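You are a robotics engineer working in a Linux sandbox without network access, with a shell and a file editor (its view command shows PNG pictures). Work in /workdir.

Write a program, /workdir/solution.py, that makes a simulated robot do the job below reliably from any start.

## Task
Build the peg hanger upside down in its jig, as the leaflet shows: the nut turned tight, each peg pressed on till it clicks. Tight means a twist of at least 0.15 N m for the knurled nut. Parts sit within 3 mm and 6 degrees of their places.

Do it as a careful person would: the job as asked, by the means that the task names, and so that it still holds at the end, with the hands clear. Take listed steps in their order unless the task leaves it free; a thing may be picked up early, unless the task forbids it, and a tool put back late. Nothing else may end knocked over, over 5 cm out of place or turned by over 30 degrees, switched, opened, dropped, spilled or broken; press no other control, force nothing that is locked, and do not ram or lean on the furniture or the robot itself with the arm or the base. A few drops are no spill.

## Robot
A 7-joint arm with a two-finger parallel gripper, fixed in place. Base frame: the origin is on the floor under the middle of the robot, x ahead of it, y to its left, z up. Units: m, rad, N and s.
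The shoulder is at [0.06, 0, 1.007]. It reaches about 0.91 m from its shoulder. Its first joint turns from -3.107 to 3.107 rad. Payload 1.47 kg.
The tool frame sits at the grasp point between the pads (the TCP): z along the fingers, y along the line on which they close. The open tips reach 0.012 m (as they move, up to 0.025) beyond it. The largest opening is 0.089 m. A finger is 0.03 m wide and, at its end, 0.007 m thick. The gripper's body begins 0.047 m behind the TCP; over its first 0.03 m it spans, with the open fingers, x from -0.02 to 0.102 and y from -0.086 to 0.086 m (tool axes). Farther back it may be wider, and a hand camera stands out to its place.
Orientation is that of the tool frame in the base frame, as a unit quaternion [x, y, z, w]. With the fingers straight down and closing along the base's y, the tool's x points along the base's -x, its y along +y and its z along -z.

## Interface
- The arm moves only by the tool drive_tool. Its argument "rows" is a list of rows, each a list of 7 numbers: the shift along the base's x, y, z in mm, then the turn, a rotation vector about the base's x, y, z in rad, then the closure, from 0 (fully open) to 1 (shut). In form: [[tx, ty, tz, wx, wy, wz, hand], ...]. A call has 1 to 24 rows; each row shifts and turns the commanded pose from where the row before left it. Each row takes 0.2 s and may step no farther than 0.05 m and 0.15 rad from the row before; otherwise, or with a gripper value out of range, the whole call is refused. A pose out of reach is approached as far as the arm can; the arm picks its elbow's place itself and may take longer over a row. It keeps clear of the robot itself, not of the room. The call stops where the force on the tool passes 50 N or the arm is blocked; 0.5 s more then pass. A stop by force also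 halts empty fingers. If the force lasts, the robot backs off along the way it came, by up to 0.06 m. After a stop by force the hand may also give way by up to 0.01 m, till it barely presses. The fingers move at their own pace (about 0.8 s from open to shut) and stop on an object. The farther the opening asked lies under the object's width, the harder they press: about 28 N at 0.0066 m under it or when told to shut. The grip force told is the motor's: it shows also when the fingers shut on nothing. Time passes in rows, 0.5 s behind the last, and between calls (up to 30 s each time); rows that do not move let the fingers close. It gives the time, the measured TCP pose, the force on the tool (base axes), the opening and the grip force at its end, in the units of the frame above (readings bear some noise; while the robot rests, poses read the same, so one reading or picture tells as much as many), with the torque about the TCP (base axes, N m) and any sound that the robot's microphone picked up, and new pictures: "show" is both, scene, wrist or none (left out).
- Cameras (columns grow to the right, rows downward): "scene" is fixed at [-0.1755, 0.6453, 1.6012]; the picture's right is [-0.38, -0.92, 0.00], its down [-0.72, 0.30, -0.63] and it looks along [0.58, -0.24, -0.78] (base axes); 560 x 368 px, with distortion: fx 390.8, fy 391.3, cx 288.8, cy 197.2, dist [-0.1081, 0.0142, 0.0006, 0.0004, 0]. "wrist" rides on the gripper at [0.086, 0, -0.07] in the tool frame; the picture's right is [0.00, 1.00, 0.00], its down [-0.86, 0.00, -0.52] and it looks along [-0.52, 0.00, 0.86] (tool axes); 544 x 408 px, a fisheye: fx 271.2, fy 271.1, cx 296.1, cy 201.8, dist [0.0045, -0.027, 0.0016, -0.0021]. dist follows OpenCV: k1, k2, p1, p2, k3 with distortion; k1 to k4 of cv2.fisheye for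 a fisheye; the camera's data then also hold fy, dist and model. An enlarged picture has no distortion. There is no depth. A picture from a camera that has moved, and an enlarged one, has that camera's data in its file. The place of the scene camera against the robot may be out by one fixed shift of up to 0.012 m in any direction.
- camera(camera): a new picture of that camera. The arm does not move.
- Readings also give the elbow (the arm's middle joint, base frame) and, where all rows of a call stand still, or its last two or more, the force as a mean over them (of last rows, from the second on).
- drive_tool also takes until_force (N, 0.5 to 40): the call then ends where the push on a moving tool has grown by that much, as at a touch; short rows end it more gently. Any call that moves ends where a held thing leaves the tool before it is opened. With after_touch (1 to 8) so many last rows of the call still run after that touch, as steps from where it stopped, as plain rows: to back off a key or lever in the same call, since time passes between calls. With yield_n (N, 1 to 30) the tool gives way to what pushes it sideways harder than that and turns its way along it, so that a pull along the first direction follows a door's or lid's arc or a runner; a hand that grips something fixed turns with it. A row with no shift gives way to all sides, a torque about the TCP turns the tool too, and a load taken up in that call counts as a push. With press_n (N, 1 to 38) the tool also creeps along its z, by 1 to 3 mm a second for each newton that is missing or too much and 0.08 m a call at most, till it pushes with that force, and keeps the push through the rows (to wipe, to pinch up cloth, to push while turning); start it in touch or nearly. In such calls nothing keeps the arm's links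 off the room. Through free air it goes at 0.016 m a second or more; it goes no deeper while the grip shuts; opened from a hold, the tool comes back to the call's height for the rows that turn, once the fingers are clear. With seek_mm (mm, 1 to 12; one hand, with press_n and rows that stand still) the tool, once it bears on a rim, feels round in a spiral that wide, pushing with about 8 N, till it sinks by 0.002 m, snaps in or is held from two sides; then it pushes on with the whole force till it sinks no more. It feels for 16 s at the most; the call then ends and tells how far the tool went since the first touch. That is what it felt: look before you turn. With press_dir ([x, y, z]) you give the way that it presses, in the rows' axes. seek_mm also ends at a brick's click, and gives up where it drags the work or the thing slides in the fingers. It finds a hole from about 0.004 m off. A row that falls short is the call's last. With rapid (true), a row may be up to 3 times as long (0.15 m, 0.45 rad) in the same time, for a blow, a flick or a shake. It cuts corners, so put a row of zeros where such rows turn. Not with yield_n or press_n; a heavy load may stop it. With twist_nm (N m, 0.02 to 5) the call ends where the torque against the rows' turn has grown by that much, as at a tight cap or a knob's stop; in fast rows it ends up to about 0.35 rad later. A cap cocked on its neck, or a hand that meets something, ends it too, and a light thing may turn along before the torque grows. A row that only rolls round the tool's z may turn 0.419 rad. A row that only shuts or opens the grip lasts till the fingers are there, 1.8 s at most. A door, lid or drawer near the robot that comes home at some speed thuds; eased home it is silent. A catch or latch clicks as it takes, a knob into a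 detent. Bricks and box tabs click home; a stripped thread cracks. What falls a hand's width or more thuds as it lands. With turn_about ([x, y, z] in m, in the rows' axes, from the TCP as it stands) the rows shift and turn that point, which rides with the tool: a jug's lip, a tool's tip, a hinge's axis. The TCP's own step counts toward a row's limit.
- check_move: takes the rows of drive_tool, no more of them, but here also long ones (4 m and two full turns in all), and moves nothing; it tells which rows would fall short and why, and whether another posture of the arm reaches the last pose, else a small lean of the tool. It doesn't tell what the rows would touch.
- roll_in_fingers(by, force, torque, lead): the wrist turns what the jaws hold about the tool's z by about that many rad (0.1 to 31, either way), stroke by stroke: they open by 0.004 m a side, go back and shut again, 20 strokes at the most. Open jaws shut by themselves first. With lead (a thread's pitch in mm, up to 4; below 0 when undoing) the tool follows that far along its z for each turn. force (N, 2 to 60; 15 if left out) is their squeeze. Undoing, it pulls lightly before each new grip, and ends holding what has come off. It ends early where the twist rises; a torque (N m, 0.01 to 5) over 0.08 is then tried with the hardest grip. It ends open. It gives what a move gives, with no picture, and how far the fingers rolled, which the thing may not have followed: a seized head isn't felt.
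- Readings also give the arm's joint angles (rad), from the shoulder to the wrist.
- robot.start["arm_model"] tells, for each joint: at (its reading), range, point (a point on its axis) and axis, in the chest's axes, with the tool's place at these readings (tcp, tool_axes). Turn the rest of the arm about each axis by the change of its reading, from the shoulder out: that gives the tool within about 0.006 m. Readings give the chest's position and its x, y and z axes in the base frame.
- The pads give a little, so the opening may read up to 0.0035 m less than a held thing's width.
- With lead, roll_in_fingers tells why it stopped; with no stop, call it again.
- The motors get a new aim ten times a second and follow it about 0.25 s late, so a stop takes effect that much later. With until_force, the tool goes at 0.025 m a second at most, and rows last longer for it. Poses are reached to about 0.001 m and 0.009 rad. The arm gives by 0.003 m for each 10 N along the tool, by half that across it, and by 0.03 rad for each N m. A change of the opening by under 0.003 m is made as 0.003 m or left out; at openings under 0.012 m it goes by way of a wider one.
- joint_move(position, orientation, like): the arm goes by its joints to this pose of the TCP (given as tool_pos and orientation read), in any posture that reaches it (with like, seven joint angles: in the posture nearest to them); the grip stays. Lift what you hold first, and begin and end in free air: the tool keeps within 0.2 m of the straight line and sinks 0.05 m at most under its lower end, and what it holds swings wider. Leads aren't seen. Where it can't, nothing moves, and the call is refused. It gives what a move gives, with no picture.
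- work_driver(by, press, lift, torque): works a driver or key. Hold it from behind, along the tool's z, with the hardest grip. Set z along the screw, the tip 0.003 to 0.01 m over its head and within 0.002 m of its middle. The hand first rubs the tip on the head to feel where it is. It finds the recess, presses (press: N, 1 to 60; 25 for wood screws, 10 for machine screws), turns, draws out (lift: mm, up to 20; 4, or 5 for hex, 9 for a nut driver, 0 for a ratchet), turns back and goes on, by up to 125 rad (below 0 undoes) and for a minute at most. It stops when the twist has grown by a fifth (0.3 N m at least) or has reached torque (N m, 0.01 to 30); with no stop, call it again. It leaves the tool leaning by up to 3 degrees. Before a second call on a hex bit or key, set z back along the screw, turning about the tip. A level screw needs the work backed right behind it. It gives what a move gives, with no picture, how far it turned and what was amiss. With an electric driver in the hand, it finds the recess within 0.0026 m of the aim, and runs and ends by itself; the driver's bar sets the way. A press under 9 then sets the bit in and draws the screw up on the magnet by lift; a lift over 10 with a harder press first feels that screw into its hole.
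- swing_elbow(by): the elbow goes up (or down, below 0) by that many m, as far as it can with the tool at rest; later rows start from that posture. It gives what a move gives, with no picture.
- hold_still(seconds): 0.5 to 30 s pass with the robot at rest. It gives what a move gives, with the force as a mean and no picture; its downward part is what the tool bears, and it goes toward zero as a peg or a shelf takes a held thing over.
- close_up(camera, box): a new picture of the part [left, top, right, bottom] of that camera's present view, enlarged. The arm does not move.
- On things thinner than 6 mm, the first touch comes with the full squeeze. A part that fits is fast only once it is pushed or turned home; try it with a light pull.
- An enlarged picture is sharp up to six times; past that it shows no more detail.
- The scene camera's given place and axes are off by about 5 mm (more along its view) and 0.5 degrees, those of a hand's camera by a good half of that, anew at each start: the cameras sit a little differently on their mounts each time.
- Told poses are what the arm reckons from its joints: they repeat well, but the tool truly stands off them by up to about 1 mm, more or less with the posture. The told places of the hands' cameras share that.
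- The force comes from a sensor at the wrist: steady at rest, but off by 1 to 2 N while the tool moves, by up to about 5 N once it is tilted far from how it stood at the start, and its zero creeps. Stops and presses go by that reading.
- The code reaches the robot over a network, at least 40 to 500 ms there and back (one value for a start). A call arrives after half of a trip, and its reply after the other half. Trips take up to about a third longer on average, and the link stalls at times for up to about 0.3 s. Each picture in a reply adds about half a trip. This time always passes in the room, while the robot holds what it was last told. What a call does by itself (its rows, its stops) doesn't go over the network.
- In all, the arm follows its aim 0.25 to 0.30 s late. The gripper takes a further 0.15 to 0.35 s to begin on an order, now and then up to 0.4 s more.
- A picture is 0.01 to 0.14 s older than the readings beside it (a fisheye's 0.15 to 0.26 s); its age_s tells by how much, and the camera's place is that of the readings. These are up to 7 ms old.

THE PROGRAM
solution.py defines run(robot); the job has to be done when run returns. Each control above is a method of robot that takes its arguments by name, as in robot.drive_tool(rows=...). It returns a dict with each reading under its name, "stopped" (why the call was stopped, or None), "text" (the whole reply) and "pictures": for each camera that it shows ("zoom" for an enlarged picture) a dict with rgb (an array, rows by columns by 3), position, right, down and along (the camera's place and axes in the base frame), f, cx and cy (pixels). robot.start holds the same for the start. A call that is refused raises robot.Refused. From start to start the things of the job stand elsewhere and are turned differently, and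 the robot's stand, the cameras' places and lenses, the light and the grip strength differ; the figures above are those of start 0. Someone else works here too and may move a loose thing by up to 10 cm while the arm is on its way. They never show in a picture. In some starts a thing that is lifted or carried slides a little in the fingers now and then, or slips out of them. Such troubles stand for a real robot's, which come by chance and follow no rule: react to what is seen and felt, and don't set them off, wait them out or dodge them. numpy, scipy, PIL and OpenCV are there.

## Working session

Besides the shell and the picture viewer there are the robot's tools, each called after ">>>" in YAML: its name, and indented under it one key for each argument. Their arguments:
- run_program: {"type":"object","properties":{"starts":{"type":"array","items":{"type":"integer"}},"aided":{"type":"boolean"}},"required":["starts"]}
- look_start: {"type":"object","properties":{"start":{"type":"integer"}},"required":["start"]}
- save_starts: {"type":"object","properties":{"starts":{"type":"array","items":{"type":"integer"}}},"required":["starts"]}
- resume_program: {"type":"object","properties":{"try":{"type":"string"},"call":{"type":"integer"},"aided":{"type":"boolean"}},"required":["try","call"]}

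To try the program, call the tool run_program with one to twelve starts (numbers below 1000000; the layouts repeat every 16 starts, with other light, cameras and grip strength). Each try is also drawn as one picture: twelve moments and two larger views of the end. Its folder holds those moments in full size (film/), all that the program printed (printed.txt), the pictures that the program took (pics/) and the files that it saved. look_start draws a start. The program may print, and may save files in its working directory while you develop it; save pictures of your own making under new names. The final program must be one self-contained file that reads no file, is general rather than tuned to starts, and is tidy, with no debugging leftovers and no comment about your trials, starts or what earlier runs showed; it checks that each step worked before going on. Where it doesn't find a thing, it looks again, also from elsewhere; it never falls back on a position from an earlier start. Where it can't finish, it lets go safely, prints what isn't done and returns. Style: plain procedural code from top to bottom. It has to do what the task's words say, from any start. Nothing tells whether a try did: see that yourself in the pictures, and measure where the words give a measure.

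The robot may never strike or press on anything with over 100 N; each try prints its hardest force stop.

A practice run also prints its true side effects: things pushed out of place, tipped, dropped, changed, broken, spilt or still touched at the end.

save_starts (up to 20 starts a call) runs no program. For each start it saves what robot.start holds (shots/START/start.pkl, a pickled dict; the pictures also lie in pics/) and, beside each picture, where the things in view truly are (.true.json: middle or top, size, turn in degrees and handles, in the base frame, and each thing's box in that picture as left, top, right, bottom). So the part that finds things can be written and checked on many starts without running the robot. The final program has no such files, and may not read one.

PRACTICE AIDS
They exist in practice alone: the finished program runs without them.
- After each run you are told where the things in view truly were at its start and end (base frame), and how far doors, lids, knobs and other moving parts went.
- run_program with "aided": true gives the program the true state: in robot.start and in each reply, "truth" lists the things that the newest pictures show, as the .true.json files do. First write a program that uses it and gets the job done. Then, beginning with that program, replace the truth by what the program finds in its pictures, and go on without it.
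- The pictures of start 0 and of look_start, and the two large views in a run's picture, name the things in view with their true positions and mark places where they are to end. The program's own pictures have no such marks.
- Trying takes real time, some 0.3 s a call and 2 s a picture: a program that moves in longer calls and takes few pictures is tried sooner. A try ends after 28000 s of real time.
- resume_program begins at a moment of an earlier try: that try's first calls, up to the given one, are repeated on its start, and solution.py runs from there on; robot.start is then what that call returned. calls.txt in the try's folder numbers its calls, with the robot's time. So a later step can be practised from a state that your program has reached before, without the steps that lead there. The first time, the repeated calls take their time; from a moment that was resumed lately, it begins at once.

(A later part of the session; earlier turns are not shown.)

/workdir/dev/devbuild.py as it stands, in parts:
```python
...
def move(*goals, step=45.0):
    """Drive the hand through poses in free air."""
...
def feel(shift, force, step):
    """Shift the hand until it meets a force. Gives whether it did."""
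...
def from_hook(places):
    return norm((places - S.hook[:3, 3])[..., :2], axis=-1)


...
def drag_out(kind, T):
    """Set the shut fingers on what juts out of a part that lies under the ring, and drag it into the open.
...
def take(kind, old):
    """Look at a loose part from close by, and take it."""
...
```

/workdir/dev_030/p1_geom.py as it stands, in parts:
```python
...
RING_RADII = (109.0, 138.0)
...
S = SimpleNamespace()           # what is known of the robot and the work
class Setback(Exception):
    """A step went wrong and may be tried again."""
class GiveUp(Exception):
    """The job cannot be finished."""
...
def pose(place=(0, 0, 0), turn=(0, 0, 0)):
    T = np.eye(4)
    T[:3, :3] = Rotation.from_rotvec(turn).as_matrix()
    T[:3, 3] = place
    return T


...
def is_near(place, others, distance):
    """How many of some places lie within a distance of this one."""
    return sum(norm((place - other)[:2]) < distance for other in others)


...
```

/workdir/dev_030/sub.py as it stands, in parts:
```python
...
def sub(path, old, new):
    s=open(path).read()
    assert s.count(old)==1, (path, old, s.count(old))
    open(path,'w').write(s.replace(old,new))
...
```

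```bash
cd /workdir; cat dev/p4_job.py | head -420
```

```text
# ---------------------------------------------------------------- finding the jig and the parts

def flange_in(view, guess):
    """Where the hook's flange lies, by the place and size of its white spot."""
    mask = (colour_mask(view, 'grey') > 0.5).astype(np.uint8)
    _, labels, stats, centres = cv2.connectedComponentsWithStats(mask)
    for T in sorted(candidates(view, 'hook', patch(guess[:3, 3], 130)), key=lambda T: norm((T - guess)[:3, 3])):
        u, v = pixels(view, T[:3, 3]).astype(int)
        spot = labels[np.clip(v, 0, len(labels) - 1), np.clip(u, 0, len(labels[0]) - 1)]
        ray = np.r_[(centres[spot] - view.centre) / view.f, 1]
        depth = 20.5 * view.f * np.sqrt(np.pi * abs(view.camera[2, :3] @ ray) / stats[spot, cv2.CC_STAT_AREA])
        place = apply(view.camera, depth * ray)
        if spot and abs(place[2] - guess[2, 3]) < 90:
            return level(place, yaw_of(guess))
    raise Setback('the hook is not to be seen')


def solve_mount(sightings):
    """The hook's pose and the wrist camera's true seat that best explain all sightings of the hook."""
    def unpack(x):
        return S.hook @ level(x[:3], x[3] / 100), pose(LENS + x[4:7], x[7:] / 100) @ pose(-LENS)

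    def misfit(x):
        hook, mount = unpack(x)
        parts = [w * (apply(inv(view.tool @ mount @ view.told) @ hook, points) * planes).sum(1)
                 for view, points, planes, w in sightings]
        return np.concatenate(parts + [x[4:7] / 30, x[7:] / 5])

    S.hook, S.mount = unpack(least_squares(misfit, np.zeros(10), loss='soft_l1', f_scale=0.3).x)


def find_jig():
    """Find the hook in its jig, and calibrate the wrist camera on it from several sides."""
    S.mount = np.eye(4)
    start = S.robot.camera(camera='scene') if S.tries else S.robot.start
    guess = raised(board_in_scene(start['pictures']['scene']), FLANGE_HEIGHT)
    out = bearing(guess[:3, 3])
    S.skyline = guess[2, 3] + 120
    travel(hand_pose(guess[:3, 3] + (0, 0, 230) - 50 * along(out), out + wrap(0.8 * S.tries, 3)), FULL_OPENING)
    view = photograph(guess[:3, 3], 150)
    S.cast = colour_cast(view)
    S.hook = flange_in(view, guess)
    dbg('first hook', S.hook[:3, 3])  #DBG
    note(S.robot.swing_elbow(by=0.3))
    model, sightings = S.kit['hook'], []
    for twist, pitch, back, height in ((-0.6, 0, 60, 130), (-2.2, 0, 0, 100), (-0.8, 0.35, 0, 95),
                                       (0.6, -0.35, 30, 100), (2.0, 0, 40, 95)):
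        heading = out + twist
        place = S.hook[:3, 3] + (0, 0, height) - back * along(heading)
        move(hand_pose(place, heading, pitch * along(heading + np.pi / 2)))
        view = photograph(apply(S.hook, (0, 0, 15)), 48)
        T = S.hook
        if not sightings:
            spots = candidates(view, 'hook', patch(T[:3, 3], 30))
            T = level(spots[0][:3, 3], yaw_of(T)) if spots else T
        T, _ = snap(view, model, T, (), (8, 8, 0 if sightings else 8, 0, 0, 0), T)
        T, share = fit(view, 'hook', T, (5, 5, 10, 0.01, 0.01, 0.05), search=(2, 2, 3, 0, 0, 0))
        if share > 0.5:
            points, way = outline(view, model, T, ())
            planes, _, clear = match_edges(view, T, points, way, 0.6)
            sightings.append((view, points, planes, np.sqrt(clear * 30 / len(points))))
            solve_mount(sightings)
        elif not sightings:
            break
        dbg('hook', share, S.hook[:3, 3], np.degrees(yaw_of(S.hook)), 'mount', apply(S.mount, LENS) - LENS, Rotation.from_matrix(S.mount[:3, :3]).as_rotvec() * 100)  #DBG
    if len(sightings) < 4:
        raise Setback('the hook could not be measured')
    S.built = [('hook', S.hook), ('ring', S.hook)]
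    S.skyline = S.hook[2, 3] + STEM_TOP + 8
    S.board = raised(S.hook, -FLANGE_HEIGHT)
    if S.board[:3, 1] @ along(out) < 0:
        S.board = S.board @ level((0, 0, 0), np.pi)         # y points to the leaflet


def survey(place, twist=0.0, wanted=None):
    """Look down on the board round a place and bring the list of loose parts there up to date."""
    centre = np.r_[place[:2], S.board[2, 3]]
    out = bearing(centre)
    heading = out + wrap(yaw_of(S.board) + twist - out, np.pi)
    move(overhead(S.aim))
    travel(pulled_in(hand_pose(centre + (0, 0, 240) - 25 * along(heading), heading)), FULL_OPENING)
    if abs(S.swivel) > 0.6:
        note(S.robot.swing_elbow(by=0.3))
    view = photograph(centre, 185)
    found = [(kind, T) for kind in PARTS for T in detect(view, kind, centre, 170)]
    seen = [middle_of(*part) for part in found]
    S.loose = found + [part for part in S.loose
                       if not is_near(middle_of(*part), [centre], 130) and not is_near(middle_of(*part), seen, 15)]
    dbg('survey', [(f, *np.round(middle_of(f, T)[:2]).tolist(), round(np.degrees(yaw_of(T)))) for f, T in found])  #DBG
    S.doubt = None
    sure = [kind for kind, T in S.built + S.loose if not is_near(middle_of(kind, T), S.misses, 15)]
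    if wanted and sure.count(wanted) < PARTS[wanted]:
        find_stray(view, wanted, centre)


def find_stray(view, kind, centre):
    """Look from three sides at what may be a fallen part in a picture, and list the part if it is one."""
    for spot in sorted(stray_spots(view, kind), key=lambda spot: norm(spot - centre)):
        tries, views = is_near(spot, S.misses, 25), []
        if tries > 2:
            continue
        for heading in bearing(spot) + 0.4 * tries + np.array([-2.1, -0.2, 1.7]) * (-1 if S.roll > 0 else 1):
            travel(overhead(hand_pose(spot + (0, 0, 110) + 15 * along(heading), heading)))
            views.append(photograph(spot, 100 if kind == 'arm' else 70))
        T, share = stray_pose(views, kind, spot)
        dbg('   STRAY', kind, spot.round().tolist(), share, None if T is None else (apply(inv(S.board), middle_of(kind, T)), T[2, :3]))  #DBG
        if share > 0.6:
            S.loose.append((kind, T))
            return
        S.misses.append(spot)


def survey_board():
    for end in sorted(apply(S.board, [(-260, 0, 0), (260, 0, 0)]), key=lambda end: norm(end - S.tool[:3, 3])):
        survey(end)
    S.dowels = [T[:3, 3] for kind, T in S.loose if kind == 'peg']


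def find_loose(kind):
    """The pose of the loose part of a kind that is best taken next. Search if none is known."""
    def known():
        return [T for other, T in S.loose if other == kind]

    def misses(T):
        return is_near(middle_of(kind, T), S.misses, 15)

    def effort(T):
        chosen, _, room = plan_grip(kind, T)
        body = apply(T, S.kit[kind].on)
        on_jig = ((from_hook(body) < RING_RADII[1]) & (body[:, 2] > S.hook[2, 3])).any()
        if SHORT and tilt_of(T) > 0.1 and room > -8: on_jig = True  #DBG
        return (1000 * misses(T) + 1500 * (not chosen.usual) - 3000 * on_jig + 100 * max(0, 2 - room)
                + norm(middle_of(kind, T) - SHOULDER))

    if S.doubt is not None:
        survey(S.doubt, wanted=kind)
    spots = [(260, 0), (-260, 0), (0, 0), (-420, -40), (-330, 150), (330, 150), (420, -40)]
    for twist, patience in ((0.0, 2), (1.2, 4)):
        for u, v in spots:
            if not any(misses(T) < patience for T in known()):
                survey(apply(S.board, (u, v, 0)), twist, kind)
    if not known():
        raise GiveUp(f'no loose {kind} is to be found')
    return min(known(), key=effort)


# ---------------------------------------------------------------- picking up and putting down

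def obstacles(but=None):
    """Points on the things that the hand must keep off."""
    leaflet = [(u, LEAFLET_FOOT + 0.5 * z, z)
               for u in np.linspace(-0.5, 0.5, 24) * LEAFLET_WIDTH for z in range(0, 240, 20)]
    things = S.built + [(kind, T) for kind, T in S.loose if T is not but]
    return np.vstack([apply(S.board, leaflet)] + [circle(2.5, 8, 6) + at for at in S.dowels]
                     + [apply(T, S.kit[kind].points[::12]) for kind, T in things])


def clearance(hand, opening, points):
    """How near the hand comes to any of the points on its way down to a pose."""
    x, y, z = apply(inv(hand), points).T
    y, edge = np.abs(y), opening / 2
    boxes = ((-15, 15, edge - 8, edge + 7, TIP), (-15, 15, 0, edge + 14, TIP - 11), (-20, 20, 0, edge + 28, TIP - 34),
             (-20, 20, 0, edge + 42, -40), (-20, 102, 0, 54, -47), (-52, 102, 0, 60, -75))
    return np.min([np.maximum.reduce([x0 - x, x - x1, y0 - y, y - y1, z - z1]) for x0, x1, y0, y1, z1 in boxes])


def ground_gap(hand, *spans):
    """How high over the ground the lowest corner of a box in the tool's frame lies."""
    corners = apply(hand, list(product(*spans)))
    return (corners[:, 2] - ground(corners)).min()


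def roll_for(hand):
    return wrap(hand_angles(hand)[0] - bearing(hand[:3, 3]))


def twist_cost(hand):
    """How far the last joint has to turn for a hand pose, and how near its ends that takes it."""
    return abs(roll_for(hand) - S.roll) + 0.7 * abs(roll_for(hand))


def strain(hand):
    """How hard a hand pose is on the arm: its wrist turned far or nearly straight, or stretched out."""
    x, y, z = (along(bearing(apply(hand, (0, 0, -WRIST)))) - (0, 0, 1)) @ hand[:3, :3] / np.sqrt(2)    # the forearm
    roll = roll_for(hand) + wrap(np.arctan2(y, x) - roll_for(hand))
    far = stretch(hand @ pose((0, 0, -60)))
    return (2 * twist_cost(hand) + (20 + 200 * slant_of(hand)) * max(0, abs(roll) - 2.2)
            + 900 * max(0, z - 0.72) + 0.3 * max(0, far - 550) + 20 * slant_of(hand) * max(0, far - 625))


def plan_grip(kind, T, grips=None):
    """The grip to take a part with, the hand's pose and its room: clear of the neighbours, in reach, upright."""
    points, lowest = obstacles(T), apply(T, S.kit[kind].points)[:, 2].min()
    options = [(np.inf, S.kit[kind].grips[0], T, -np.inf)]
    for order, option in enumerate(grips or S.kit[kind].grips):
        tips = T @ option.tips
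        if slant_of(tips) > STEEPEST:
            continue
        place, axis = tips[:3, 3], along(bearing(tips[:3, 3]) - np.pi / 2)
        if kind != 'arm':
            axis = tips[:3, 1] * np.sign(axis @ tips[:3, 1])
        for lean in np.arange(0, 0.75, 0.03):
            hand = pose(place + (0, 0, 15 * np.sin(lean)), lean * axis) @ pose(-place) @ tips @ pose((0, 0, -TIP))
            if within_reach(hand):
                break
        edge, slant = option.opening / 2 + 7, slant_of(hand)
        sunk = max(0, 1 - ground_gap(hand, (-15, 15), (-edge, edge), [TIP]))
        hand = raised(hand, sunk)
        room = min(clearance(hand, option.opening, points), ground_gap(hand, (-20, 102), (-54, 54), [-47]))
        cost = twist_cost(hand) + 20 * slant + max(0, 8 - room) + 12 * max(0, -room) + 2 * sunk
        cost += 50 * is_near(apply(hand, LENS), S.bad_grips, 20) + 200 * (not within_reach(hand))
        if not option.usual:                                # held high, it touches down before the fingers do
            cost += 40 + 0.02 * order + strain(hand) / 2 - 2 * min(tips[2, 3] - lowest, 10)
        if slant < STEEPEST:
            options.append((cost, option, hand, room))
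    return min(options, key=lambda option: option[0])[1:]


def grasp(kind, T, grips=None):
    """Come down on a part from just above it and close the fingers on it."""
    chosen, hand, room = plan_grip(kind, T, grips)
    dbg('   grip', kind, 'room', room, 'lean', norm(hand_angles(hand)[1]), chosen.usual, chosen.width, chosen.tips[:3, 3])  #DBG
    if room < -10:
        raise Setback(f'there is no room to grip the {kind}')
    depth = TIP + 6 - apply(inv(hand) @ T, S.kit[kind].points)[:, 2].min()
    while depth < 100 and clearance(hand @ pose((0, 0, -depth)), chosen.opening, obstacles(T)) < 1:
        depth += 10
    above = max(depth + 12, 0.8 * (S.aim - hand)[2, 3])
    S.bad_grips.append(apply(hand, LENS))
    S.closure = 1 - chosen.opening / FULL_OPENING
    move(hand @ pose((0, 0, -above)), hand @ pose((0, 0, -depth)))
    if feel((hand - S.aim)[:3, 3], 5, 4.5):
        short = norm((S.tool - hand)[:3, 3])
        move(raised(S.aim, 1.5))
        if short > 7:
            raise Setback(f'the fingers met something on the way to the {kind}')
    set_opening(0)
    dbg('   gripped', S.opening, S.reply['grasp_force'], S.force)  #DBG
    if SHORT and not chosen.usual: dbg_trouble()  #DBG
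    if not chosen.width - 5 < S.opening < chosen.width + 3:
        set_opening(chosen.opening)
        raise Setback(f'the fingers did not close on the {kind}')
    S.bad_grips.pop()
    held = inv(S.tool) @ T
    pinch = held @ chosen.tips
    squared = pose(pinch[:3, 3] * (1, 0, 1), (np.arctan2(pinch[1, 2], pinch[2, 2]), 0, 0))      # by the pads
    S.kind, S.grip, S.held = kind, chosen, squared @ pose(-pinch[:3, 3]) @ held


def from_hook(places):
    return norm((places - S.hook[:3, 3])[..., :2], axis=-1)


def under_ring(kind, T):
    """The points of a part that lie under the jig's ring or nearly so."""
    points = apply(T, S.kit[kind].points)
    return points[(points[:, 2] < S.hook[2, 3] - 10) & (np.abs(from_hook(points) - np.mean(RING_RADII)) < 19)]


def way_out(kind, T, hand):
    """The level shift of the hand that best brings a part from under the ring to a free spot of the board."""
    def merit(shift):
        gap = from_hook(body + shift).min() - RING_RADII[1]
        room = min(norm((body + shift)[:, None] - points, axis=2).min(), clearance(pose(shift) @ hand, 30, points))
        drop = S.board[2, 3] - ground(body + shift).mean()
        return min(gap, 12) + 2 * min(room, 10) - 3 * drop - 0.05 * norm(shift)

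    points, body = obstacles(), apply(T, S.kit[kind].points[::12])
    out = np.arctan2(*(hand - S.hook)[1::-1, 3])
    return max((length * along(out + a) for length in range(10, 101, 10) for a in np.linspace(-0.9, 0.9, 7)), key=merit)


def drag_out(kind, T):
    """Set the shut fingers on what juts out of a part that lies under the ring, and drag it into the open.
    Gives whether there was room for that."""
    points = apply(T, S.kit[kind].points)
    jutting = points[from_hook(points) > RING_RADII[1] + 9]
    if not len(jutting) or not len(under_ring(kind, T)):
        return False
    out = np.arctan2(*(jutting.mean(0) - S.hook[:3, 3])[1::-1])
    place = np.r_[(S.hook[:3, 3] + (RING_RADII[1] + 22) * along(out))[:2], jutting[:, 2].max() + TIP]
    hands = [hand for hand in (hand_pose(place, out), hand_pose(place, out + np.pi))
             if within_reach(hand) and clearance(hand, 0, obstacles()) > 0]
    dbg('   drag', kind, from_hook(middle_of(kind, T)), len(jutting), len(hands))  #DBG
    if not hands:
        return False
    hand = min(hands, key=twist_cost)
    shift = way_out(kind, T, hand)
    travel(raised(hand, 60), 0)
    if feel((0, 0, -66), 4, 3) and (S.tool - hand)[2, 3] < 6:
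        dbg('   drag from', (S.tool - hand)[:3, 3], shift, S.force)  #DBG
        drive([[*shift / 20, 0, 0, 0]] * 20, press_n=6)
        dbg('   drag to', (S.tool - hand)[:3, 3], S.force)  #DBG
        dbg_trouble()  #DBG
        S.aim, S.doubt = S.tool, S.doubt + shift
    move(raised(S.aim, 30))
    return True


def lift_off():
    """Draw the held part back along the fingers, and then out sideways if it reaches under the ring."""
    low = under_ring(S.kind, S.tool @ S.held)
    if len(low) and from_hook(S.tool[:3, 3]) > np.mean(RING_RADII):
        back = S.aim @ pose((0, 0, -min(26, S.hook[2, 3] - 10 - low[:, 2].max())))
        dbg('   slide out', (back - S.aim)[:3, 3], way_out(S.kind, back @ S.held, back))  #DBG
        move(back, pose(way_out(S.kind, back @ S.held, back)) @ back, step=10)
    elif not S.grip.usual:
        move(S.aim @ pose((0, 0, -40)), step=10)


def take(kind, old):
    """Look at a loose part from close by, and take it."""
    middle, (chosen, hand, room) = middle_of(kind, old), plan_grip(kind, old)
    S.loose = [part for part in S.loose if part[1] is not old]
    S.misses.append(middle)
    S.doubt = middle
    if room < 1 and drag_out(kind, old):
        raise Setback(f'the {kind} lay under the ring')
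    if room < -10:
        raise Setback(f'the {kind} lies so that it cannot be gripped')
    look = pulled_in(hand @ pose((-35, 0, -48)))
    while clearance(look, chosen.opening, obstacles()) < 5 and look[2, 3] < overhead(look)[2, 3]:
        look = raised(look, 20)
    travel(look, chosen.opening)
    view = photograph(middle, {'nut': 32, 'peg': 40, 'arm': 62}.get(kind, 54))
    near = things_near(middle, 75)
    if tilt_of(old) < 0.04:
        T, share = standing_fit(view, kind, old, near)
        share *= shows_colour(view, kind, T) > 0.4
    else:
        T, share = fit(view, kind, old, (2, 2, 0.5, 0.02, 0.02, 0.05), near, (3, 3, 0, 0, 0, 0.08), level(middle))
    dbg('   close look', kind, share, shows_colour(view, kind, T), change(old, T))  #DBG
    if share < 0.62:
        raise Setback(f'the {kind} is not where it was')
    grasp(kind, T)
    S.misses.pop()
    S.doubt = None
    lift_off()


def resting_pose(lean=0.9):
    """How to let go of the held part on level ground: as near to upright as the hand may lean."""
    rest = min(rests_of(S.kind), key=lambda rest: max(slant_of(rest @ inv(S.held)), lean))
    return raised(rest, -apply(rest, S.kit[S.kind].points)[:, 2].min())


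def free_place(rest, next_tips):
    """The pose on the board that best suits the held part, the hand, and the hand that takes the part again.
    Gives its merit too."""
    frame = [(u, v) for u in np.linspace(-1, 1, 40) for v in (-1, 1)]
    frame = np.vstack([frame, np.fliplr(frame)]) * (np.array(BOARD_SIZE[:2]) / 2 + 40)
    beyond = [apply(S.board, np.c_[frame, np.full(len(frame), z)]) for z in (0, 40, 80)]    # things may stand there
    points = np.vstack([obstacles(), *beyond, *S.misses])
    rim = apply(rest, S.kit[S.kind].points[::len(S.kit[S.kind].points) // 24])
    centred, options = pose(-middle_of(S.kind, rest) * (1, 1, 0)), []
    for u, v, yaw in product(np.outer((-1, 1), (210, 240, 270, 300)).flat, range(-100, 101, 25), range(24)):
        spot = S.board @ level((u, v, 0), yaw * np.pi / 12) @ centred
        hands = spot @ rest @ inv(S.held), spot @ next_tips @ pose((0, 0, -TIP))
        room = min(norm(apply(spot, rim)[:, None, :2] - points[:, :2], axis=2).min() - 10,
                   *(clearance(hand, S.grip.opening, points) for hand in hands), 30)
        options.append((spot @ rest, room - 12 * max(0, 10 - room) - sum(map(strain, hands))))
    return surest(options)


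def put_aside(next_tips=None):
    """Set the held part down on a free spot of the board, and give its pose there. A long part is set upright
    if there is room to lean the hand for that. A flat one tips upright by itself."""
    next_tips = S.kit[S.kind].grips[0].tips if next_tips is None else next_tips
    (T, merit), (level_T, level_merit) = (free_place(resting_pose(lean), next_tips) for lean in (0.9, 0.1))
    dbg('   places', merit, level_merit)  #DBG
    if level_merit > merit + 110 or S.kind not in ('arm', 'peg'):
        T = level_T
    S.misses.append(middle_of(S.kind, T))
    travel(raised(T @ inv(S.held), 30))
    feel((0, 0, -45), 3, 2)
    dbg('   put aside', S.kind, apply(inv(S.board), middle_of(S.kind, T)), change(T, S.tool @ S.held), 'tilt', tilt_of(T), 'roll', roll_for(S.tool), S.reply['joint angles'], S.force)  #DBG
    if SHORT: dbg_trouble()  #DBG
    S.doubt = S.misses.pop()
    let_go(48, 6, 4)
    if SHORT: dbg_trouble()  #DBG
    return T


def retake_aslant():
    """Lay the held peg flat and take it again aslant, so that leaning the other way will stand it up."""
    tips = hand_pose((44, 0, 2.3), np.pi, (0, 0.96, 0)) @ pose((15, 0, 0))
    aslant = grip(inv(resting_pose()) @ tips, S.grip.width)
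    T = put_aside(tips)
    S.misses.append(middle_of('peg', T))
    travel(T @ aslant.tips @ pose((0, 0, -TIP - 60)), aslant.opening)
    dbg('   slant', S.reply['joint angles'])  #DBG
    grasp('peg', T, [aslant])
    S.misses.pop()


def pick(kind):
    """Have a part of a kind in the fingers, upright and by its usual grip."""
    for _ in range(5):
        if S.held is None:
            take(kind, find_loose(kind))
        if S.grip.usual and (kind != 'peg' or S.held[2, 2] < -0.92):
            return
        if kind == 'peg' and tilt_of(resting_pose()) > 1 and S.held[2, 2] < 0.15:       # not leaning to its foot
            retake_aslant()
        put_aside()
    raise Setback(f'the {kind} does not stay upright')


def measure_hold(view):
    """Measure how the part lies in the fingers: it may have sagged, swung, or slid in some other way."""
    def slid(sag, swing):
        start = pads @ pose(turn=(0, swing, 0)) @ pose((0, 0, sag)) @ inv(pads) @ guess
        return fit(view, S.kind, start, (5, 0.5, 5, 0.01, 0.1, 0.05), (), (8, 0, 10, 0, 0.2, 0), pads)

    guess, pads = view.tool @ S.held, view.tool @ pose((0, 0, TIP - 8))
    T, share = surest(fit(view, S.kind, guess, (0.5, 0.5, 3, 0.01, 0.03, 0.02), (), search, pads)
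                      for search in (None, (0, 0, 10, 0, 0, 0)))
    starts = product((0, 14, 28), (0, -0.35, 0.35)) if share < 0.72 else [(0, 0)]
    slid_T, slid_share = surest(slid(*start) for start in starts)
    dbg('   hold', share, change(pads, T @ inv(guess) @ pads), 'slid', slid_share, change(pads, slid_T @ inv(guess) @ pads), 'opening', S.opening)  #DBG
```

```bash
cd /workdir; sed -n 420,700p dev/p4_job.py
```

```text
    dbg('   hold', share, change(pads, T @ inv(guess) @ pads), 'slid', slid_share, change(pads, slid_T @ inv(guess) @ pads), 'opening', S.opening)  #DBG
    if slid_share > share + 0.05:
        T, share = slid_T, slid_share
    if share < 0.66:
        raise Setback(f'the {S.kind} cannot be made out in the fingers')
    slip = offset(inv(pads) @ T @ inv(guess) @ pads)
    S.held = inv(view.tool) @ squared_up(view, S.kind, T)
    if norm(slip[:3]) > 12 or norm(slip[3:]) > 0.25:
        S.grip = grip(S.grip.tips, S.grip.width)
        raise Setback(f'the {S.kind} has slid too far in the fingers')


def change(a, b):  #DBG
    return offset(inv(a) @ b) * (1, 1, 1, 57.3, 57.3, 57.3)  #DBG


def hand_for(seat):
    """The hand pose that puts the held part at a seat, or at one that is alike and suits the arm better."""
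    hands = [seat @ level((0, 0, 0), yaw) @ inv(S.held) for yaw in np.arange(0, 6.2, S.kit[S.kind].period)]
    return min(hands, key=lambda hand: twist_cost(hand) - 10 * within_reach(hand @ pose((-35, 0, -25))))


def gap_to(seat):
    return (S.tool @ S.held - seat)[2, 3]


def built(*kinds):
    return [(S.kit[kind], T) for kind, T in S.built if kind in kinds]


def in_hand():
    return [(S.kit[S.kind], S.tool @ S.held)]


def set_down(seat, lead_in, force):
    """Lower the held part onto its seat, which it begins to meet `lead_in` mm above."""
    line_up(raised(hand_for(seat), lead_in + 2.5))
    feel((0, 0, -gap_to(seat) - 4), force, 1.5)
    dbg('   set_down gap', gap_to(seat), 'lateral', (S.tool @ S.held - seat)[:2, 3], 'force', S.force, S.reply['stopped'])  #DBG
    if gap_to(seat) > 4:
        seek(8)
        feel((0, 0, -max(gap_to(seat), 0) - 4), force, 1.5)
        dbg('   after seek gap', gap_to(seat), 'lateral', (S.tool @ S.held - seat)[:2, 3], 'force', S.force, S.reply['stopped'])  #DBG
    if gap_to(seat) > 4:
        move(raised(S.aim, lead_in + 8 - gap_to(seat)), step=5)
        raise Setback(f'the {S.kind} did not go down')


def look_at(kind, seat):
    """Where a part that was just let go lies, at or near its seat."""
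    searches = (None, (3, 3, 0, 0, 0, 0.14), (2, 2, 10, 0, 0.12, 0), (1, 1, 10, 0, 0, 0.2))
    for _ in range(3):
        view = photograph(apply(seat, S.kit[kind].middle * (0.7, 1, 1)), 55)
        T, share = surest(fit(view, kind, seat, (2, 2, 4, 0.05, 0.08, 0.1), built('hub', 'arm'), search, seat)
                          for search in searches)
        dbg('   placed', kind, share, change(seat, T))  #DBG
        if share > 0.6:
            return T
        move(pulled_in(raised(S.aim @ pose((-25, 0, 0)), 20)))
    S.doubt = seat[:3, 3]
    raise Setback(f'the {kind} is not to be seen at its place')


def leave(seat, lead_in):
    """Let go of the part and see that it sits at its seat. If it does not, take it up again."""
    kind = S.kind
    let_go(32)
    T = look_at(kind, seat)
    ends = apply(T, S.kit[kind].on) - apply(seat, S.kit[kind].on)
    if np.abs(ends[:, 2]).max() > 3.5 or norm((T - seat)[:2, 3]) > 3.5:
        grasp(kind, T)
        move(raised(S.aim, lead_in + 8), step=5)
        raise Setback(f'the {kind} did not sit right')
    S.built.append((kind, T))
    return T


# ---------------------------------------------------------------- the steps of the leaflet

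def fit_hub():
    pick('hub')
    travel(raised(hand_for(S.hook), STEM_TOP + 14))
    measure_hold(photograph(apply(S.tool @ S.held, (0, 0, 10)), 50))
    set_down(S.hook, STEM_TOP, 7)
    T = leave(S.hook, STEM_TOP)
    S.hub = level((*T[:2, 3], S.hook[2, 3]), yaw_of(T))


def arm_seat(slot):
    """Slots are counted round the hub from the one that points most nearly at the robot."""
    first = round(wrap(bearing(S.hook[:3, 3]) + np.pi - yaw_of(S.hook)) / (np.pi / 4))
    return S.hub @ level((0, 0, HUB_FLOOR), (first + slot) * np.pi / 4) @ level((PIN_RADIUS, 0, 0), ARM_SWEEP)


def fit_arm(slot):
    pick('arm')
    travel(raised(hand_for(arm_seat(slot)), 25 + 3 * S.tries))
    view = photograph(apply(arm_seat(slot), (-10, 0, 15)), 50)
    measure_hold(view)
    hub, share = fit(view, 'hub', S.hub, (1, 1, 0.5, 0.002, 0.002, 0.05), built('arm') + in_hand(),
                     (2 + S.tries, 2 + S.tries, 0, 0, 0, 0.12))
    dbg('   hub', share, change(S.hub, hub))  #DBG
    if share < 0.6:
        raise Setback('the slot cannot be made out')
    S.hub = level((*hub[:2, 3], S.hook[2, 3]), yaw_of(hub))
    set_down(arm_seat(slot), 12, 5)
    T = leave(arm_seat(slot), 12)
    S.arms[slot] = level((*T[:2, 3], S.hook[2, 3] + HUB_FLOOR), yaw_of(T))


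def fit_disc():
    pick('disc')
    seat = raised(S.hub, HUB_FLOOR + ARM_HEIGHT)
    travel(raised(hand_for(seat), 42))
    measure_hold(photograph(apply(S.tool @ S.held, (0, 0, 5)), 50))
    set_down(seat, 17, 7)
    S.disc = leave(seat, 17)


def start_nut():
    """Set the nut on the stem's tip. Gives the seat that it is to be turned down to."""
    pick('nut')
    travel(raised(hand_for(S.hub), STEM_TOP + 14 + 3 * S.tries))
    view = photograph(apply(S.hub, (0, 0, STEM_TOP - 5)), 50)
    measure_hold(view)
    disc, share = fit(view, 'disc', S.disc, (1, 1, 0.3, 0.002, 0.002, 0.001), in_hand(), (2, 2, 0, 0, 0, 0))
    dbg('   disc', share, change(S.disc, disc), change(S.hook, disc))  #DBG
    tip = level((*(disc if share > 0.6 else S.hook)[:2, 3], S.hook[2, 3] + STEM_TOP))
    line_up(raised(hand_for(tip), 2.5))
    touched = feel((0, 0, -10), 5, 1)
    dbg('   nut touch', change(tip, S.tool @ S.held), S.force, touched)  #DBG
    if not touched:
        raise Setback('the nut did not meet the stem')
    return raised(tip, NUT_SEAT - STEM_TOP)


def turn_nut(way):
    """Turn the nut on (1) or off (-1) until the turning stops. Gives the reason."""
    for _ in range(4):
        stopped = note(S.robot.roll_in_fingers(by=31 * way, force=20, torque=NUT_TORQUE if way > 0 else 0.5,
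                                               lead=THREAD_PITCH * way))
        S.aim, S.closure = S.tool, 1 - S.grip.opening / FULL_OPENING
        dbg('   rolled', S.reply['text'].split('chest axes')[1][50:], S.tool[:3, 3], S.roll)  #DBG
        if stopped:
            break
    return str(stopped)


def fit_nut():
    seat = start_nut()
    for _ in range(3):
        S.held = None
        tight = 'torque asked' in turn_nut(1)
        move(raised(S.aim, 35), step=15)
        T = look_at('nut', seat)
        if tight and (T - seat)[2, 3] < 4:
            S.built.append(('nut', T))
            return
        grasp('nut', T)
        if tight:                                           # it binds before it is down
            held, S.held = S.held, None
            turn_nut(-1)
            S.held, S.closure = held, 1.0
            feel((0, 0, 18), 10, 2)
            raise Setback('the nut went on askew')
    S.held = None
    set_opening(S.grip.opening)
    raise GiveUp('the nut does not get tight')


def peg_seat(slot):
    return level(apply(S.arms[slot], (ARM_LENGTH, 0, ARM_HEIGHT)), yaw_of(S.arms[slot]) - ARM_SWEEP)


def press_on(seat, limit):
    """Press the held peg onto its stud step by step, giving way to side forces. Gives whether it is fast."""
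    S.clicked, unloaded = False, S.force
    down = -2.5 * (BEND * along(bearing(seat[:3, 3])) + (0, 0, 1))
    feel((0, 0, -gap_to(seat) + 3), 3, 1.2)
    for _ in range(22):
        push = S.force - unloaded
        dbg('   press', change(seat, S.tool @ S.held)[:3], push, (S.aim - S.tool)[:3, 3], S.clicked, S.reply['torque'])  #DBG
        if push[2] > (6 if S.clicked else limit) or gap_to(seat) < -4:
            break
        nudge(down + 0.35 * push * (1, 1, 0))
    nudge((S.tool - S.aim)[:3, 3])
    dbg('   unloaded', change(seat, S.tool @ S.held)[:3], S.force - unloaded, (S.aim - S.tool)[:3, 3], S.clicked)  #DBG
    return S.clicked or (gap_to(seat) < 2.5 and feel((0, 0, 5), 4, 0.5))


def fit_peg(slot):
    pick('peg')
    travel(raised(hand_for(peg_seat(slot)), 30) @ pose((-24 - 5 * S.tries, 0, 0)))
    view = photograph(apply(S.tool @ S.held, (0, 0, 18)), 55)
    measure_hold(view)
    arm, share = fit(view, 'arm', S.arms[slot], (1, 1, 0.7, 0.002, 0.002, 0.05), built('peg', 'disc') + in_hand(),
                     (3 + 2 * S.tries, 3 + 2 * S.tries, 0, 0, 0, 0.14), S.hub)
    dbg('   stud', share, change(S.arms[slot] @ pose((ARM_LENGTH, 0, 0)), arm @ pose((ARM_LENGTH, 0, 0))))  #DBG
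    if share < 0.7:
        raise Setback('the stud cannot be made out')
    S.arms[slot] = level(arm[:3, 3], yaw_of(arm))
    seat = peg_seat(slot)
    line_up(raised(hand_for(seat), 12))
    if not press_on(seat, 40 if S.tries else 34):
        move(raised(S.aim, 16), step=4)
        raise Setback('the peg did not click')
    S.built.append(('peg', seat))
    S.skyline = seat[2, 3] + 72
    let_go(48)
    T, share = fit(photograph(apply(seat, (0, 0, 30)), 45), 'peg', seat, (1, 1, 3, 0.03, 0.03, 0.1), search=(2, 2, 6, 0, 0, 0))  #DBG
    dbg('   peg', share, change(seat, T))  #DBG


def attempt(name, step, *args):
    """Do a step. After a setback try again, now and then with a fresh grip."""
    count = len(S.built)
    for tries in range(9):
        S.tries = tries
        dbg('==', name, S.tries)  #DBG
        try:
            if S.stuck > 1:
                untangle()
            if tries in (3, 6) and S.held is not None:
                put_aside()
            step(*args)
            S.stuck = 0
            return
        except (Setback, S.robot.Refused) as setback:
            print(f'{name}: {setback}')
            dbg('!!', name, setback)  #DBG
            dbg_trouble()  #DBG
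        if len(S.built) > count:                            # the part was in place by then
            return
    raise GiveUp(f'{name} went wrong again and again')


def stand_clear():
    """Put down what is still held and lift the hand off the work."""
    for _ in range(3):
        try:
            if S.held is not None:
                put_aside()
            move(pulled_in(raised(S.aim, 60)))
            return
        except (Setback, S.robot.Refused) as setback:
            print(f'standing clear: {setback}')


def run(robot):
    S.robot, S.kit = robot, make_kit()
    S.loose, S.built = [], []                               # each part as its kind and its pose
    S.misses = []                                           # places where taking a part went wrong
    S.bad_grips = []                                        # where the wrist camera was in grips that failed
    S.dowels, S.arms = [], {}
    S.held = None                                           # the held part's pose in the tool's frame
    S.doubt = None                                          # a place where things may not be as listed
    S.stuck = 0                                             # moves that fell short in this step
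    S.closure, S.clicked = 0.0, False
    if RESUME: robot.start['pictures'] = {**robot.camera(camera='wrist')['pictures'], **robot.camera(camera='scene')['pictures']}  #DBG
    note(robot.start)
    S.aim = S.tool
    S.lens = inv(S.tool) @ camera_pose(robot.start['pictures']['wrist'])
    steps = [('finding the jig', find_jig), ('finding the parts', survey_board), ('hub', fit_hub)]
    steps += [(f'arm {slot + 1}', fit_arm, slot) for slot in range(8)]
    steps += [('clamp disc', fit_disc), ('nut', fit_nut)]
    steps += [(f'peg {slot + 1}', fit_peg, slot) for slot in (4, 3, 5, 2, 6, 1, 7, 0)]        # the farthest first
    if SHORT: steps = dbg_steps(steps)  #DBG
    if RESUME and RESUME != 'fresh': steps = dbg_resume(steps)  #DBG
    try:
        while steps:
            attempt(*steps[0])
            del steps[0]
        print('The hanger is built.')
    except GiveUp as reason:
        print(f'Stopped, as {reason}. Not done: {", ".join(step[0] for step in steps)}.')
    stand_clear()
```

```bash
cd /workdir; cat dev/p3_move.py; cat dev/sub.py; ls runs | tail -20
```

```text
# ---------------------------------------------------------------- moving

def note(reply):
    """Take in the readings of a reply."""
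    S.tool = pose(1000 * np.array(reply['tool_pos']), Rotation.from_quat(reply['orientation']).as_rotvec())
    S.opening = 1000 * reply['grip_width']
    S.swivel, S.roll = reply['joint angles'][2], -reply['joint angles'][6]
    S.clicked |= bool(re.search('heard:.*(snap|click)', reply['text']))
    S.force = np.array(reply['ft_force'])
    S.reply = reply  #DBG
    dbg_reply(reply)  #DBG
    return reply['stopped']


def rows_between(start, goal, heading, step):
    """Rows from one hand pose to another, the way round that the last joint allows."""
    lean, (new_heading, new_lean) = hand_angles(start)[1], hand_angles(goal)
    turn = wrap(new_heading - heading)
    twist = heading + turn - bearing(goal[:3, 3])
    if abs(twist) > np.pi + (0.3 if abs(turn) < 0.4 else 0):
        turn -= np.sign(twist) * 2 * np.pi
    shift = goal[:3, 3] - start[:3, 3]
    count = int(max(norm(shift) / step, (abs(turn) + norm(new_lean - lean)) / 0.14)) + 1
    path = [hand_pose((0, 0, 0), heading + s * turn, lean + s * (new_lean - lean))[:3, :3]
            for s in np.linspace(0, 1, count + 1)]
    rows = [[*shift / count, *Rotation.from_matrix(b @ a.T).as_rotvec()] for a, b in zip(path, path[1:])]
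    return rows, heading + turn


def drive(rows, **how):
    """Run rows with the present grip. Gives the reason if they were stopped."""
    for first in range(0, len(rows), 24):
        batch = [[float(v) for v in (*row, S.closure)] for row in rows[first:first + 24]]
        stopped = note(S.robot.drive_tool(rows=batch, **how))
        if S.held is not None and (S.opening < 3 or 'left the tool' in str(stopped)):
            S.aim, S.doubt, S.held = S.tool, (S.tool @ S.held)[:3, 3], None
            raise Setback(f'the {S.kind} slipped out of the fingers')
        if stopped:
            return stopped
    return None


def move(*goals, step=45.0):
    """Drive the hand through poses in free air."""
    heading = bearing(S.aim[:3, 3]) + S.roll
    heading += wrap(hand_angles(S.aim)[0] - heading)
    rows = []
    for start, goal in zip((S.aim, *goals), goals):
        more, heading = rows_between(start, goal, heading, step)
        rows += more
    if norm(rows[-1][:3]) > 4 or norm(rows[-1][3:]) > 0.02:
        rows.append(REST)
    stopped = drive(rows)
    if not stopped and norm((S.tool - goals[-1])[:3, 3]) > 2.5:
        stopped = drive([REST] * 4)
    miss = S.tool[:3, 3] - goals[-1][:3, 3]
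    S.aim = S.tool if stopped or norm(miss) > 2.5 else pose(0.25 * miss) @ goals[-1]
    if norm(miss) > 2.5: dbg('   MISS', miss, stopped)  #DBG
    if stopped or norm(miss) > 8:
        S.stuck += 1
        raise Setback(f'the arm did not get there ({stopped or "it fell short"})')


def untangle():
    """Lift the hand well clear and take the joints back to their usual posture."""
    S.stuck = 0
    high, out = S.skyline + 170, bearing(S.tool[:3, 3])
    drive([[*(-10 * along(out) + (0, 0, 30)), 0, 0, 0]] * int(max(1, (high - S.tool[2, 3]) / 30)))
    S.aim = S.tool
    goal = hand_pose(SHOULDER * (1, 1, 0) + 420 * along(out) + (0, 0, high), out)
    note(S.robot.joint_move(position=(goal[:3, 3] / 1000).tolist(), like=[float(out), 0.1, 0, 1.8, 0, 1.2, 0],
                            orientation=Rotation.from_matrix(goal[:3, :3]).as_quat().tolist()))
    S.aim = S.tool
    dbg('   UNTANGLED', S.reply['joint angles'], S.tool[:3, 3] - goal[:3, 3])  #DBG


def feel(shift, force, step):
    """Shift the hand until it meets a force. Gives whether it did."""
    shift = np.asarray(shift, float)
    count = min(24, int(norm(shift) / step) + 1)
    stopped = drive([[*shift / count, 0, 0, 0]] * count, until_force=force)
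    if stopped:
        shift = shift * (shift @ (S.tool - S.aim)[:3, 3]) / (shift @ shift)
    S.aim = S.tool if stopped and 'measured' in stopped else pose(shift) @ S.aim
    return bool(stopped)


def nudge(shift):
    """Shift the hand's aim a little, whatever is in the way."""
    S.aim = S.tool if drive([[*shift, 0, 0, 0]]) else pose(shift) @ S.aim


def seek(force):
    """Feel round on a rim until the held part drops in."""
    drive([REST] * 3, press_n=force, seek_mm=3)
    S.aim = S.tool
    dbg('   SEEK', S.reply['text'].split('chest axes')[1][50:])  #DBG


def set_opening(opening):
    S.closure = float(np.clip(1 - opening / FULL_OPENING, 0, 1))
    drive([REST])


def overhead(hand):
    """A hand pose, raised if need be until the hand and its load pass over everything on the board."""
    hang = TIP + 3
    if S.held is not None:
        hang = max(hang, apply(S.held, S.kit[S.kind].points)[:, 2].max())
    return pulled_in(raised(hand, max(0, S.skyline + hang + 16 - hand[2, 3])))


def travel(goal, opening=None):
    """Go up, across, and down to the goal."""
    if opening is not None:
        S.closure = 1 - opening / FULL_OPENING
    move(*[overhead(T) for T in (S.aim, goal) if overhead(T)[2, 3] > T[2, 3] + 1], goal)


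def line_up(goal):
    """Go to a pose and trim it until the held part stands plumb over its place."""
    trim = np.zeros(3)
    for _ in range(3):
        move(pose(trim) @ goal)
        miss = ((goal - S.tool) @ S.held)[:3, 3] * (1, 1, 0)
        dbg('   line_up miss', miss)  #DBG
        if norm(miss) < 0.6:
            break
        trim += 0.55 * miss


def let_go(rise, wider=14, step=15):
    """Open a little and draw the fingers off what they held."""
    S.held = None
    set_opening(S.opening + wider)
    move(S.aim @ pose((0, 0, -rise)), step=step)


def pulled_in(hand):
    """A hand pose, brought nearer to the robot if it is out of reach."""
    for _ in range(60):
        if not within_reach(hand):
            hand = pose(-5 * along(bearing(hand[:3, 3]))) @ hand
    return hand


p1,p2,p3,p4=[f'/workdir/dev/{n}.py' for n in ('p1_geom','p2_see','p3_move','p4_job')]
def sub(path, old, new):
    s=open(path).read()
    assert s.count(old)==1, (path, old, s.count(old))
    open(path,'w').write(s.replace(old,new))
def swap(path, name, new):
    """replace a whole top-level function"""
    import re
    s=open(path).read()
    m=re.search(r'^def '+name+r'\(.*?(?=^\S|\Z)(?<=\n)', s.replace('\ndef '+name+'(', '\ndef '+name+'(',1), re.S|re.M)
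    i=s.index('def '+name+'(') if s.startswith('def '+name+'(') else s.index('\ndef '+name+'(')+1
    j=re.search(r'\n\n\n(?=\S)|\Z', s[i:]).start()+i
    tail=s[j:] if s[j:] else '\n'
    open(path,'w').write(s[:i]+new.strip('\n')+tail)
023_start87
030_start101
030_start105
030_start17
030_start205
030_start212
030_start226
030_start246
030_start256
030_start281
030_start288
030_start294
030_start63
031_start77
032_start20
032_start23
032_start24
032_start26
032_start27
032_start28
```

```bash
cd /workdir; grep -n -B12 -A4 "did not get there" runs/032_start26/log.txt | cut -c1-220 | head -60; grep -n "" runs/032_start26/calls.txt | sed -n '1,5p'; grep -n -i "force" runs/032_start26/printed.txt | head; sed -n 1,120p dev/p1_geom.py
```

```text
82-[ 148.5|v15]       cand arm [312.17 606.52 774.2 ] -95.04 0.44 0.59
83-[ 148.5|v15]       cand arm [302.84 584.34 774.21] 96.29 0.4 0.6
84-[ 148.5|v15]       cand arm [275.63 631.94 774.19] 132.47 0.39 0.55
85-[ 148.5|v15]       cand arm [298.08 601.43 774.2 ] 112.57 0.38 0.71
86-[ 148.5|v15] survey [('arm', 233.0, 635.0, -43), ('arm', 160.0, 561.0, -43), ('arm', 184.0, 586.0, -43), ('arm', 208.0, 610.0, -43), ('arm', 282.0, 686.0, -43), ('arm', 257.0, 660.0, -43)]
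87-[ 148.5|v15]       spots [(-222.0, -122.0, 649), (-164.0, 67.0, 1199)]
88-[ 163.2|v18]    STRAY arm [308.0, 577.0, 786.0] 0.94 (array([-144.1 ,   58.14,   14.71]), array([0., 0., 1.]))
89-[ 163.2|v18] == arm 1 0
90-[ 178.3|v19]    close look arm 0.91 0.8 [-0.46 -0.47 -0.04  0.01 -0.   -0.09]
91-[ 178.3|v19]    grip arm room 4.98 lean 0.0 True 9.0 [38.  -8.5  2.5]
92-[ 180.0|v19]   REPLY ['stopped in row 3: the force on the tool passed its limit at 50 N (the readings are from after the stop); the commanded pose is now the measured one'] [-0.3, 0.7, -0.3]
93-[ 180.0|v19]    MISS [  1.75 -11.43  32.59] stopped in row 3: the force on the tool passed its limit at 50 N (the readings are from after the stop); the commanded pose is now the measured one
94:[ 180.0|v19] !! arm 1 the arm did not get there (stopped in row 3: the force on the tool passed its limit at 50 N (the readings are from after the stop); the commanded pose is now the measured one)
95-[ 180.0|v19] == arm 1 1
96-[ 183.1|v20]       cand arm [232.75 635.25 774.19] -42.63 0.94 0.95
97-[ 183.1|v20]       cand arm [183.77 585.28 774.18] -42.74 0.93 0.93
98-[ 183.1|v20]       cand arm [159.3  560.35 774.17] -42.81 0.91 0.88
1:1 8.7 s drive_tool
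2:2 8.8 s close_up
3:3 9.8 s swing_elbow
4:4 11.7 s drive_tool
5:5 11.8 s close_up
1:arm 1: the arm did not get there (stopped in row 3: the force on the tool passed its limit at 50 N (the readings are from after the stop); the commanded pose is now the measured one)
"""Build the peg hanger upside down in its jig: hub, eight arms, clamp disc, nut, eight pegs.

Parts are found by colour and then measured by fitting their edges to enlarged wrist pictures.
Lengths are in mm, angles in rad, and a pose is a 4 x 4 matrix.
"""
import re
from itertools import product
from types import SimpleNamespace

import cv2
import numpy as np
from numpy.linalg import inv, norm
from scipy.optimize import least_squares
from scipy.spatial.transform import Rotation

# The robot.
SHOULDER = np.array([60.0, 0.0, 1007.0])
FULL_OPENING = 89.0
TIP = 25.0                      # nearly shut fingers end this far beyond the TCP
WRIST = 247.0                   # the wrist's bend lies this far behind the TCP
LENS = np.array([86.0, 0.0, -70.0])
STEEPEST = 1.0                  # the most that the hand may lean for a grip
BEND = 0.28                     # how far the arm bends outward for each mm that it gives under a press
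REST = (0, 0, 0, 0, 0, 0)       # a row that stands still
OPPONENTS = np.float32([[1 / 3, 1, 1], [1 / 3, 0, -2], [1 / 3, -1, 1]])     # from red, green and blue

# The kit. A part's origin lies under it; the hook's is on its flange and an arm's under its eye.
PARTS = {'hub': 1, 'arm': 8, 'disc': 1, 'nut': 1, 'peg': 8}
BOARD_SIZE = (730.0, 300.0, 18.0)
LEAFLET_FOOT = 180.0            # beyond the board's middle
LEAFLET_WIDTH = 460.0
FLANGE_HEIGHT = 58.0            # over the board
STEM_TOP = 45.0                 # over the flange
RING_RADII = (109.0, 138.0)
PIN_RADIUS = 26.0
HUB_FLOOR = 4.1
ARM_LENGTH = 99.1
ARM_HEIGHT = 13.5
ARM_SWEEP = np.radians(15.0)    # from a slot's direction to the line from eye to stud
THREAD_PITCH = 1.25
NUT_SEAT = 35.0                 # over the flange
NUT_TORQUE = 0.25               # N m
WOOD = (0.55, -0.15)            # its redness and pinkness in white light

S = SimpleNamespace()           # what is known of the robot and the work


class Setback(Exception):
    """A step went wrong and may be tried again."""


class GiveUp(Exception):
    """The job cannot be finished."""


# ---------------------------------------------------------------- poses

def pose(place=(0, 0, 0), turn=(0, 0, 0)):
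    T = np.eye(4)
    T[:3, :3] = Rotation.from_rotvec(turn).as_matrix()
    T[:3, 3] = place
    return T


def level(place, yaw=0.0):
    return pose(place, (0, 0, yaw))


def apply(T, points):
    return np.asarray(points, float) @ T[:3, :3].T + T[:3, 3]


def offset(T):
    return np.r_[T[:3, 3], Rotation.from_matrix(T[:3, :3]).as_rotvec()]


def raised(T, by):
    return pose((0, 0, by)) @ T


def wrap(angle, period=2 * np.pi):
    return (angle + period / 2) % period - period / 2


def yaw_of(T):
    return np.arctan2(T[1, 0], T[0, 0])


def tilt_of(T):
    return np.arccos(np.clip(T[2, 2], -1, 1))


def along(angle):
    return np.array([np.cos(angle), np.sin(angle), 0.0])


def hand_pose(place, heading, lean=(0, 0, 0)):
    """The fingers point down and the camera's side faces `heading`; then the hand leans."""
    return pose(place, lean) @ level((0, 0, 0), heading) @ np.diag([1.0, -1, -1, 1])


def slant_of(hand):
    return np.pi - tilt_of(hand)


def hand_angles(T):
    """The heading and the lean of a hand pose."""
    axis = np.cross((0, 0, -1), T[:3, 2])
    lean = axis / (norm(axis) + 1e-12) * slant_of(T)
    return yaw_of(pose(turn=-lean) @ T), lean


def bearing(place):
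    return np.arctan2(place[1] - SHOULDER[1], place[0] - SHOULDER[0])


def is_near(place, others, distance):
    """How many of some places lie within a distance of this one."""
    return sum(norm((place - other)[:2]) < distance for other in others)
```

```bash
cd /workdir; cp -r dev dev_032; cat > /tmp/e1.py <<'EOF'
import sys; sys.path.insert(0,'/workdir/dev')
from sub import *
sub(p4, "    above = max(depth + 12, 0.8 * (S.aim - hand)[2, 3])\n", "    above = max(depth + 12, (S.aim - hand)[2, 3])\n")
sub(p4, "    move(hand @ pose((0, 0, -above)), hand @ pose((0, 0, -depth)))\n",
        "    move(hand @ pose((0, 0, -above)))\n    move(hand @ pose((0, 0, -depth)))\n")
sub(p4, "    jutting = points[from_hook(points) > RING_RADII[1] + 9]\n", "    jutting = points[np.abs(from_hook(points) - RING_RADII[1] - 22) < 13]\n")
sub(p4, "    if feel((0, 0, -66), 4, 3) and", "    if feel((0, 0, -70), 4, 3) and")
sub(p4, "    if room < 1 and drag_out(kind, old):", "    if room < 1 and is_near(middle, S.misses, 15) % 2 and drag_out(kind, old):")
sub(p4, "    for _ in range(5):\n        if S.held is None:\n            take(", "    for _ in range(8):\n        if S.held is None:\n            take(")
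sub(p4, "    raise Setback(f'the {kind} does not stay upright')", "    raise GiveUp(f'the {kind} does not stay upright')")
EOF
python3 /tmp/e1.py; grep -n "" runs/032_start26/calls.txt | awk '$2>140 && $2<185' ; grep -n -A8 "def within_reach" dev/p1_geom.py; grep -n -A6 "def stretch" dev/p1_geom.py; grep -n -B8 -A3 "did not get there" runs/032_start24/log.txt | cut -c1-200 | head -40
```

```text
55:55 141.9 s drive_tool
56:56 143.1 s drive_tool
57:57 145.5 s drive_tool
58:58 146.7 s drive_tool
59:59 148.5 s drive_tool
60:60 148.6 s close_up
61:61 155.7 s drive_tool
62:62 155.8 s close_up
63:63 159.4 s drive_tool
64:64 159.5 s close_up
65:65 163.2 s drive_tool
66:66 163.3 s close_up
67:67 178.3 s drive_tool
68:68 178.4 s close_up
69:69 180.0 s drive_tool
70:70 180.1 s camera
71:71 181.3 s drive_tool
72:72 183.1 s drive_tool
73:73 183.2 s close_up
129:def within_reach(T):
130-    return stretch(T) < 632
131-
132-
133-# ---------------------------------------------------------------- shapes
134-
135-def lathe(profile, at=(0, 0), sides=24):
136-    """Rings of a turned solid from its (radius, height) profile."""
137-    a = np.arange(sides) * 2 * np.pi / sides
122:def stretch(T):
123-    """How far the arm has to stretch, from shoulder to wrist, for a hand at T."""
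124-    to_wrist = apply(T, (0, 0, -WRIST)) - SHOULDER
125-    axial = to_wrist @ T[:3, 2]
126-    return np.hypot(axial, norm(to_wrist - axial * T[:3, 2]) - 76)
127-
128-
123-[ 234.1|v20] survey [('arm', 409.0, 286.0, -89), ('arm', 514.0, 286.0, -89), ('arm', 549.0, 286.0, -88), ('arm', 445.0, 286.0, -88), ('arm', 374.0, 286.0, -88), ('arm', 479.0, 286.0, -89)]
124-[ 234.1|v20]       spots [(-270.0, -134.0, 3579), (-169.0, -59.0, 1190)]
125-[ 251.7|v23]    STRAY arm [400.0, 194.0, 786.0] 0.87 (array([-146.82,  -49.45,   12.51]), array([-0.01,  0.  ,  1.  ]))
126-[ 251.7|v23] == arm 1 0
127-[ 268.9|v24]    close look arm 0.89 0.8 [ 0.06  0.83  0.06  0.01 -0.03 -0.15]
128-[ 268.9|v24]    grip arm room 7.69 lean 0.01 True 9.0 [38.  -8.5  2.5]
129-[ 270.9|v24]   REPLY ['stopped in row 3: the force on the tool passed its limit at 50 N (the readings are from after the stop); the commanded pose is now the measured one'] [-0.8, 0.1, 1.4]
130-[ 270.9|v24]    MISS [  6.97 -13.78  36.11] stopped in row 3: the force on the tool passed its limit at 50 N (the readings are from after the stop); the commanded pose is now the measured one
131:[ 270.9|v24] !! arm 1 the arm did not get there (stopped in row 3: the force on the tool passed its limit at 50 N (the readings are from after the stop); the commanded pose is now the measured one
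132-[ 270.9|v24] == arm 1 1
133-[ 274.2|v25]       cand arm [549.17 285.7  774.47] -88.46 0.93 0.96
134-[ 274.2|v25]       cand arm [514.27 285.82 774.48] -88.46 0.93 0.96
```

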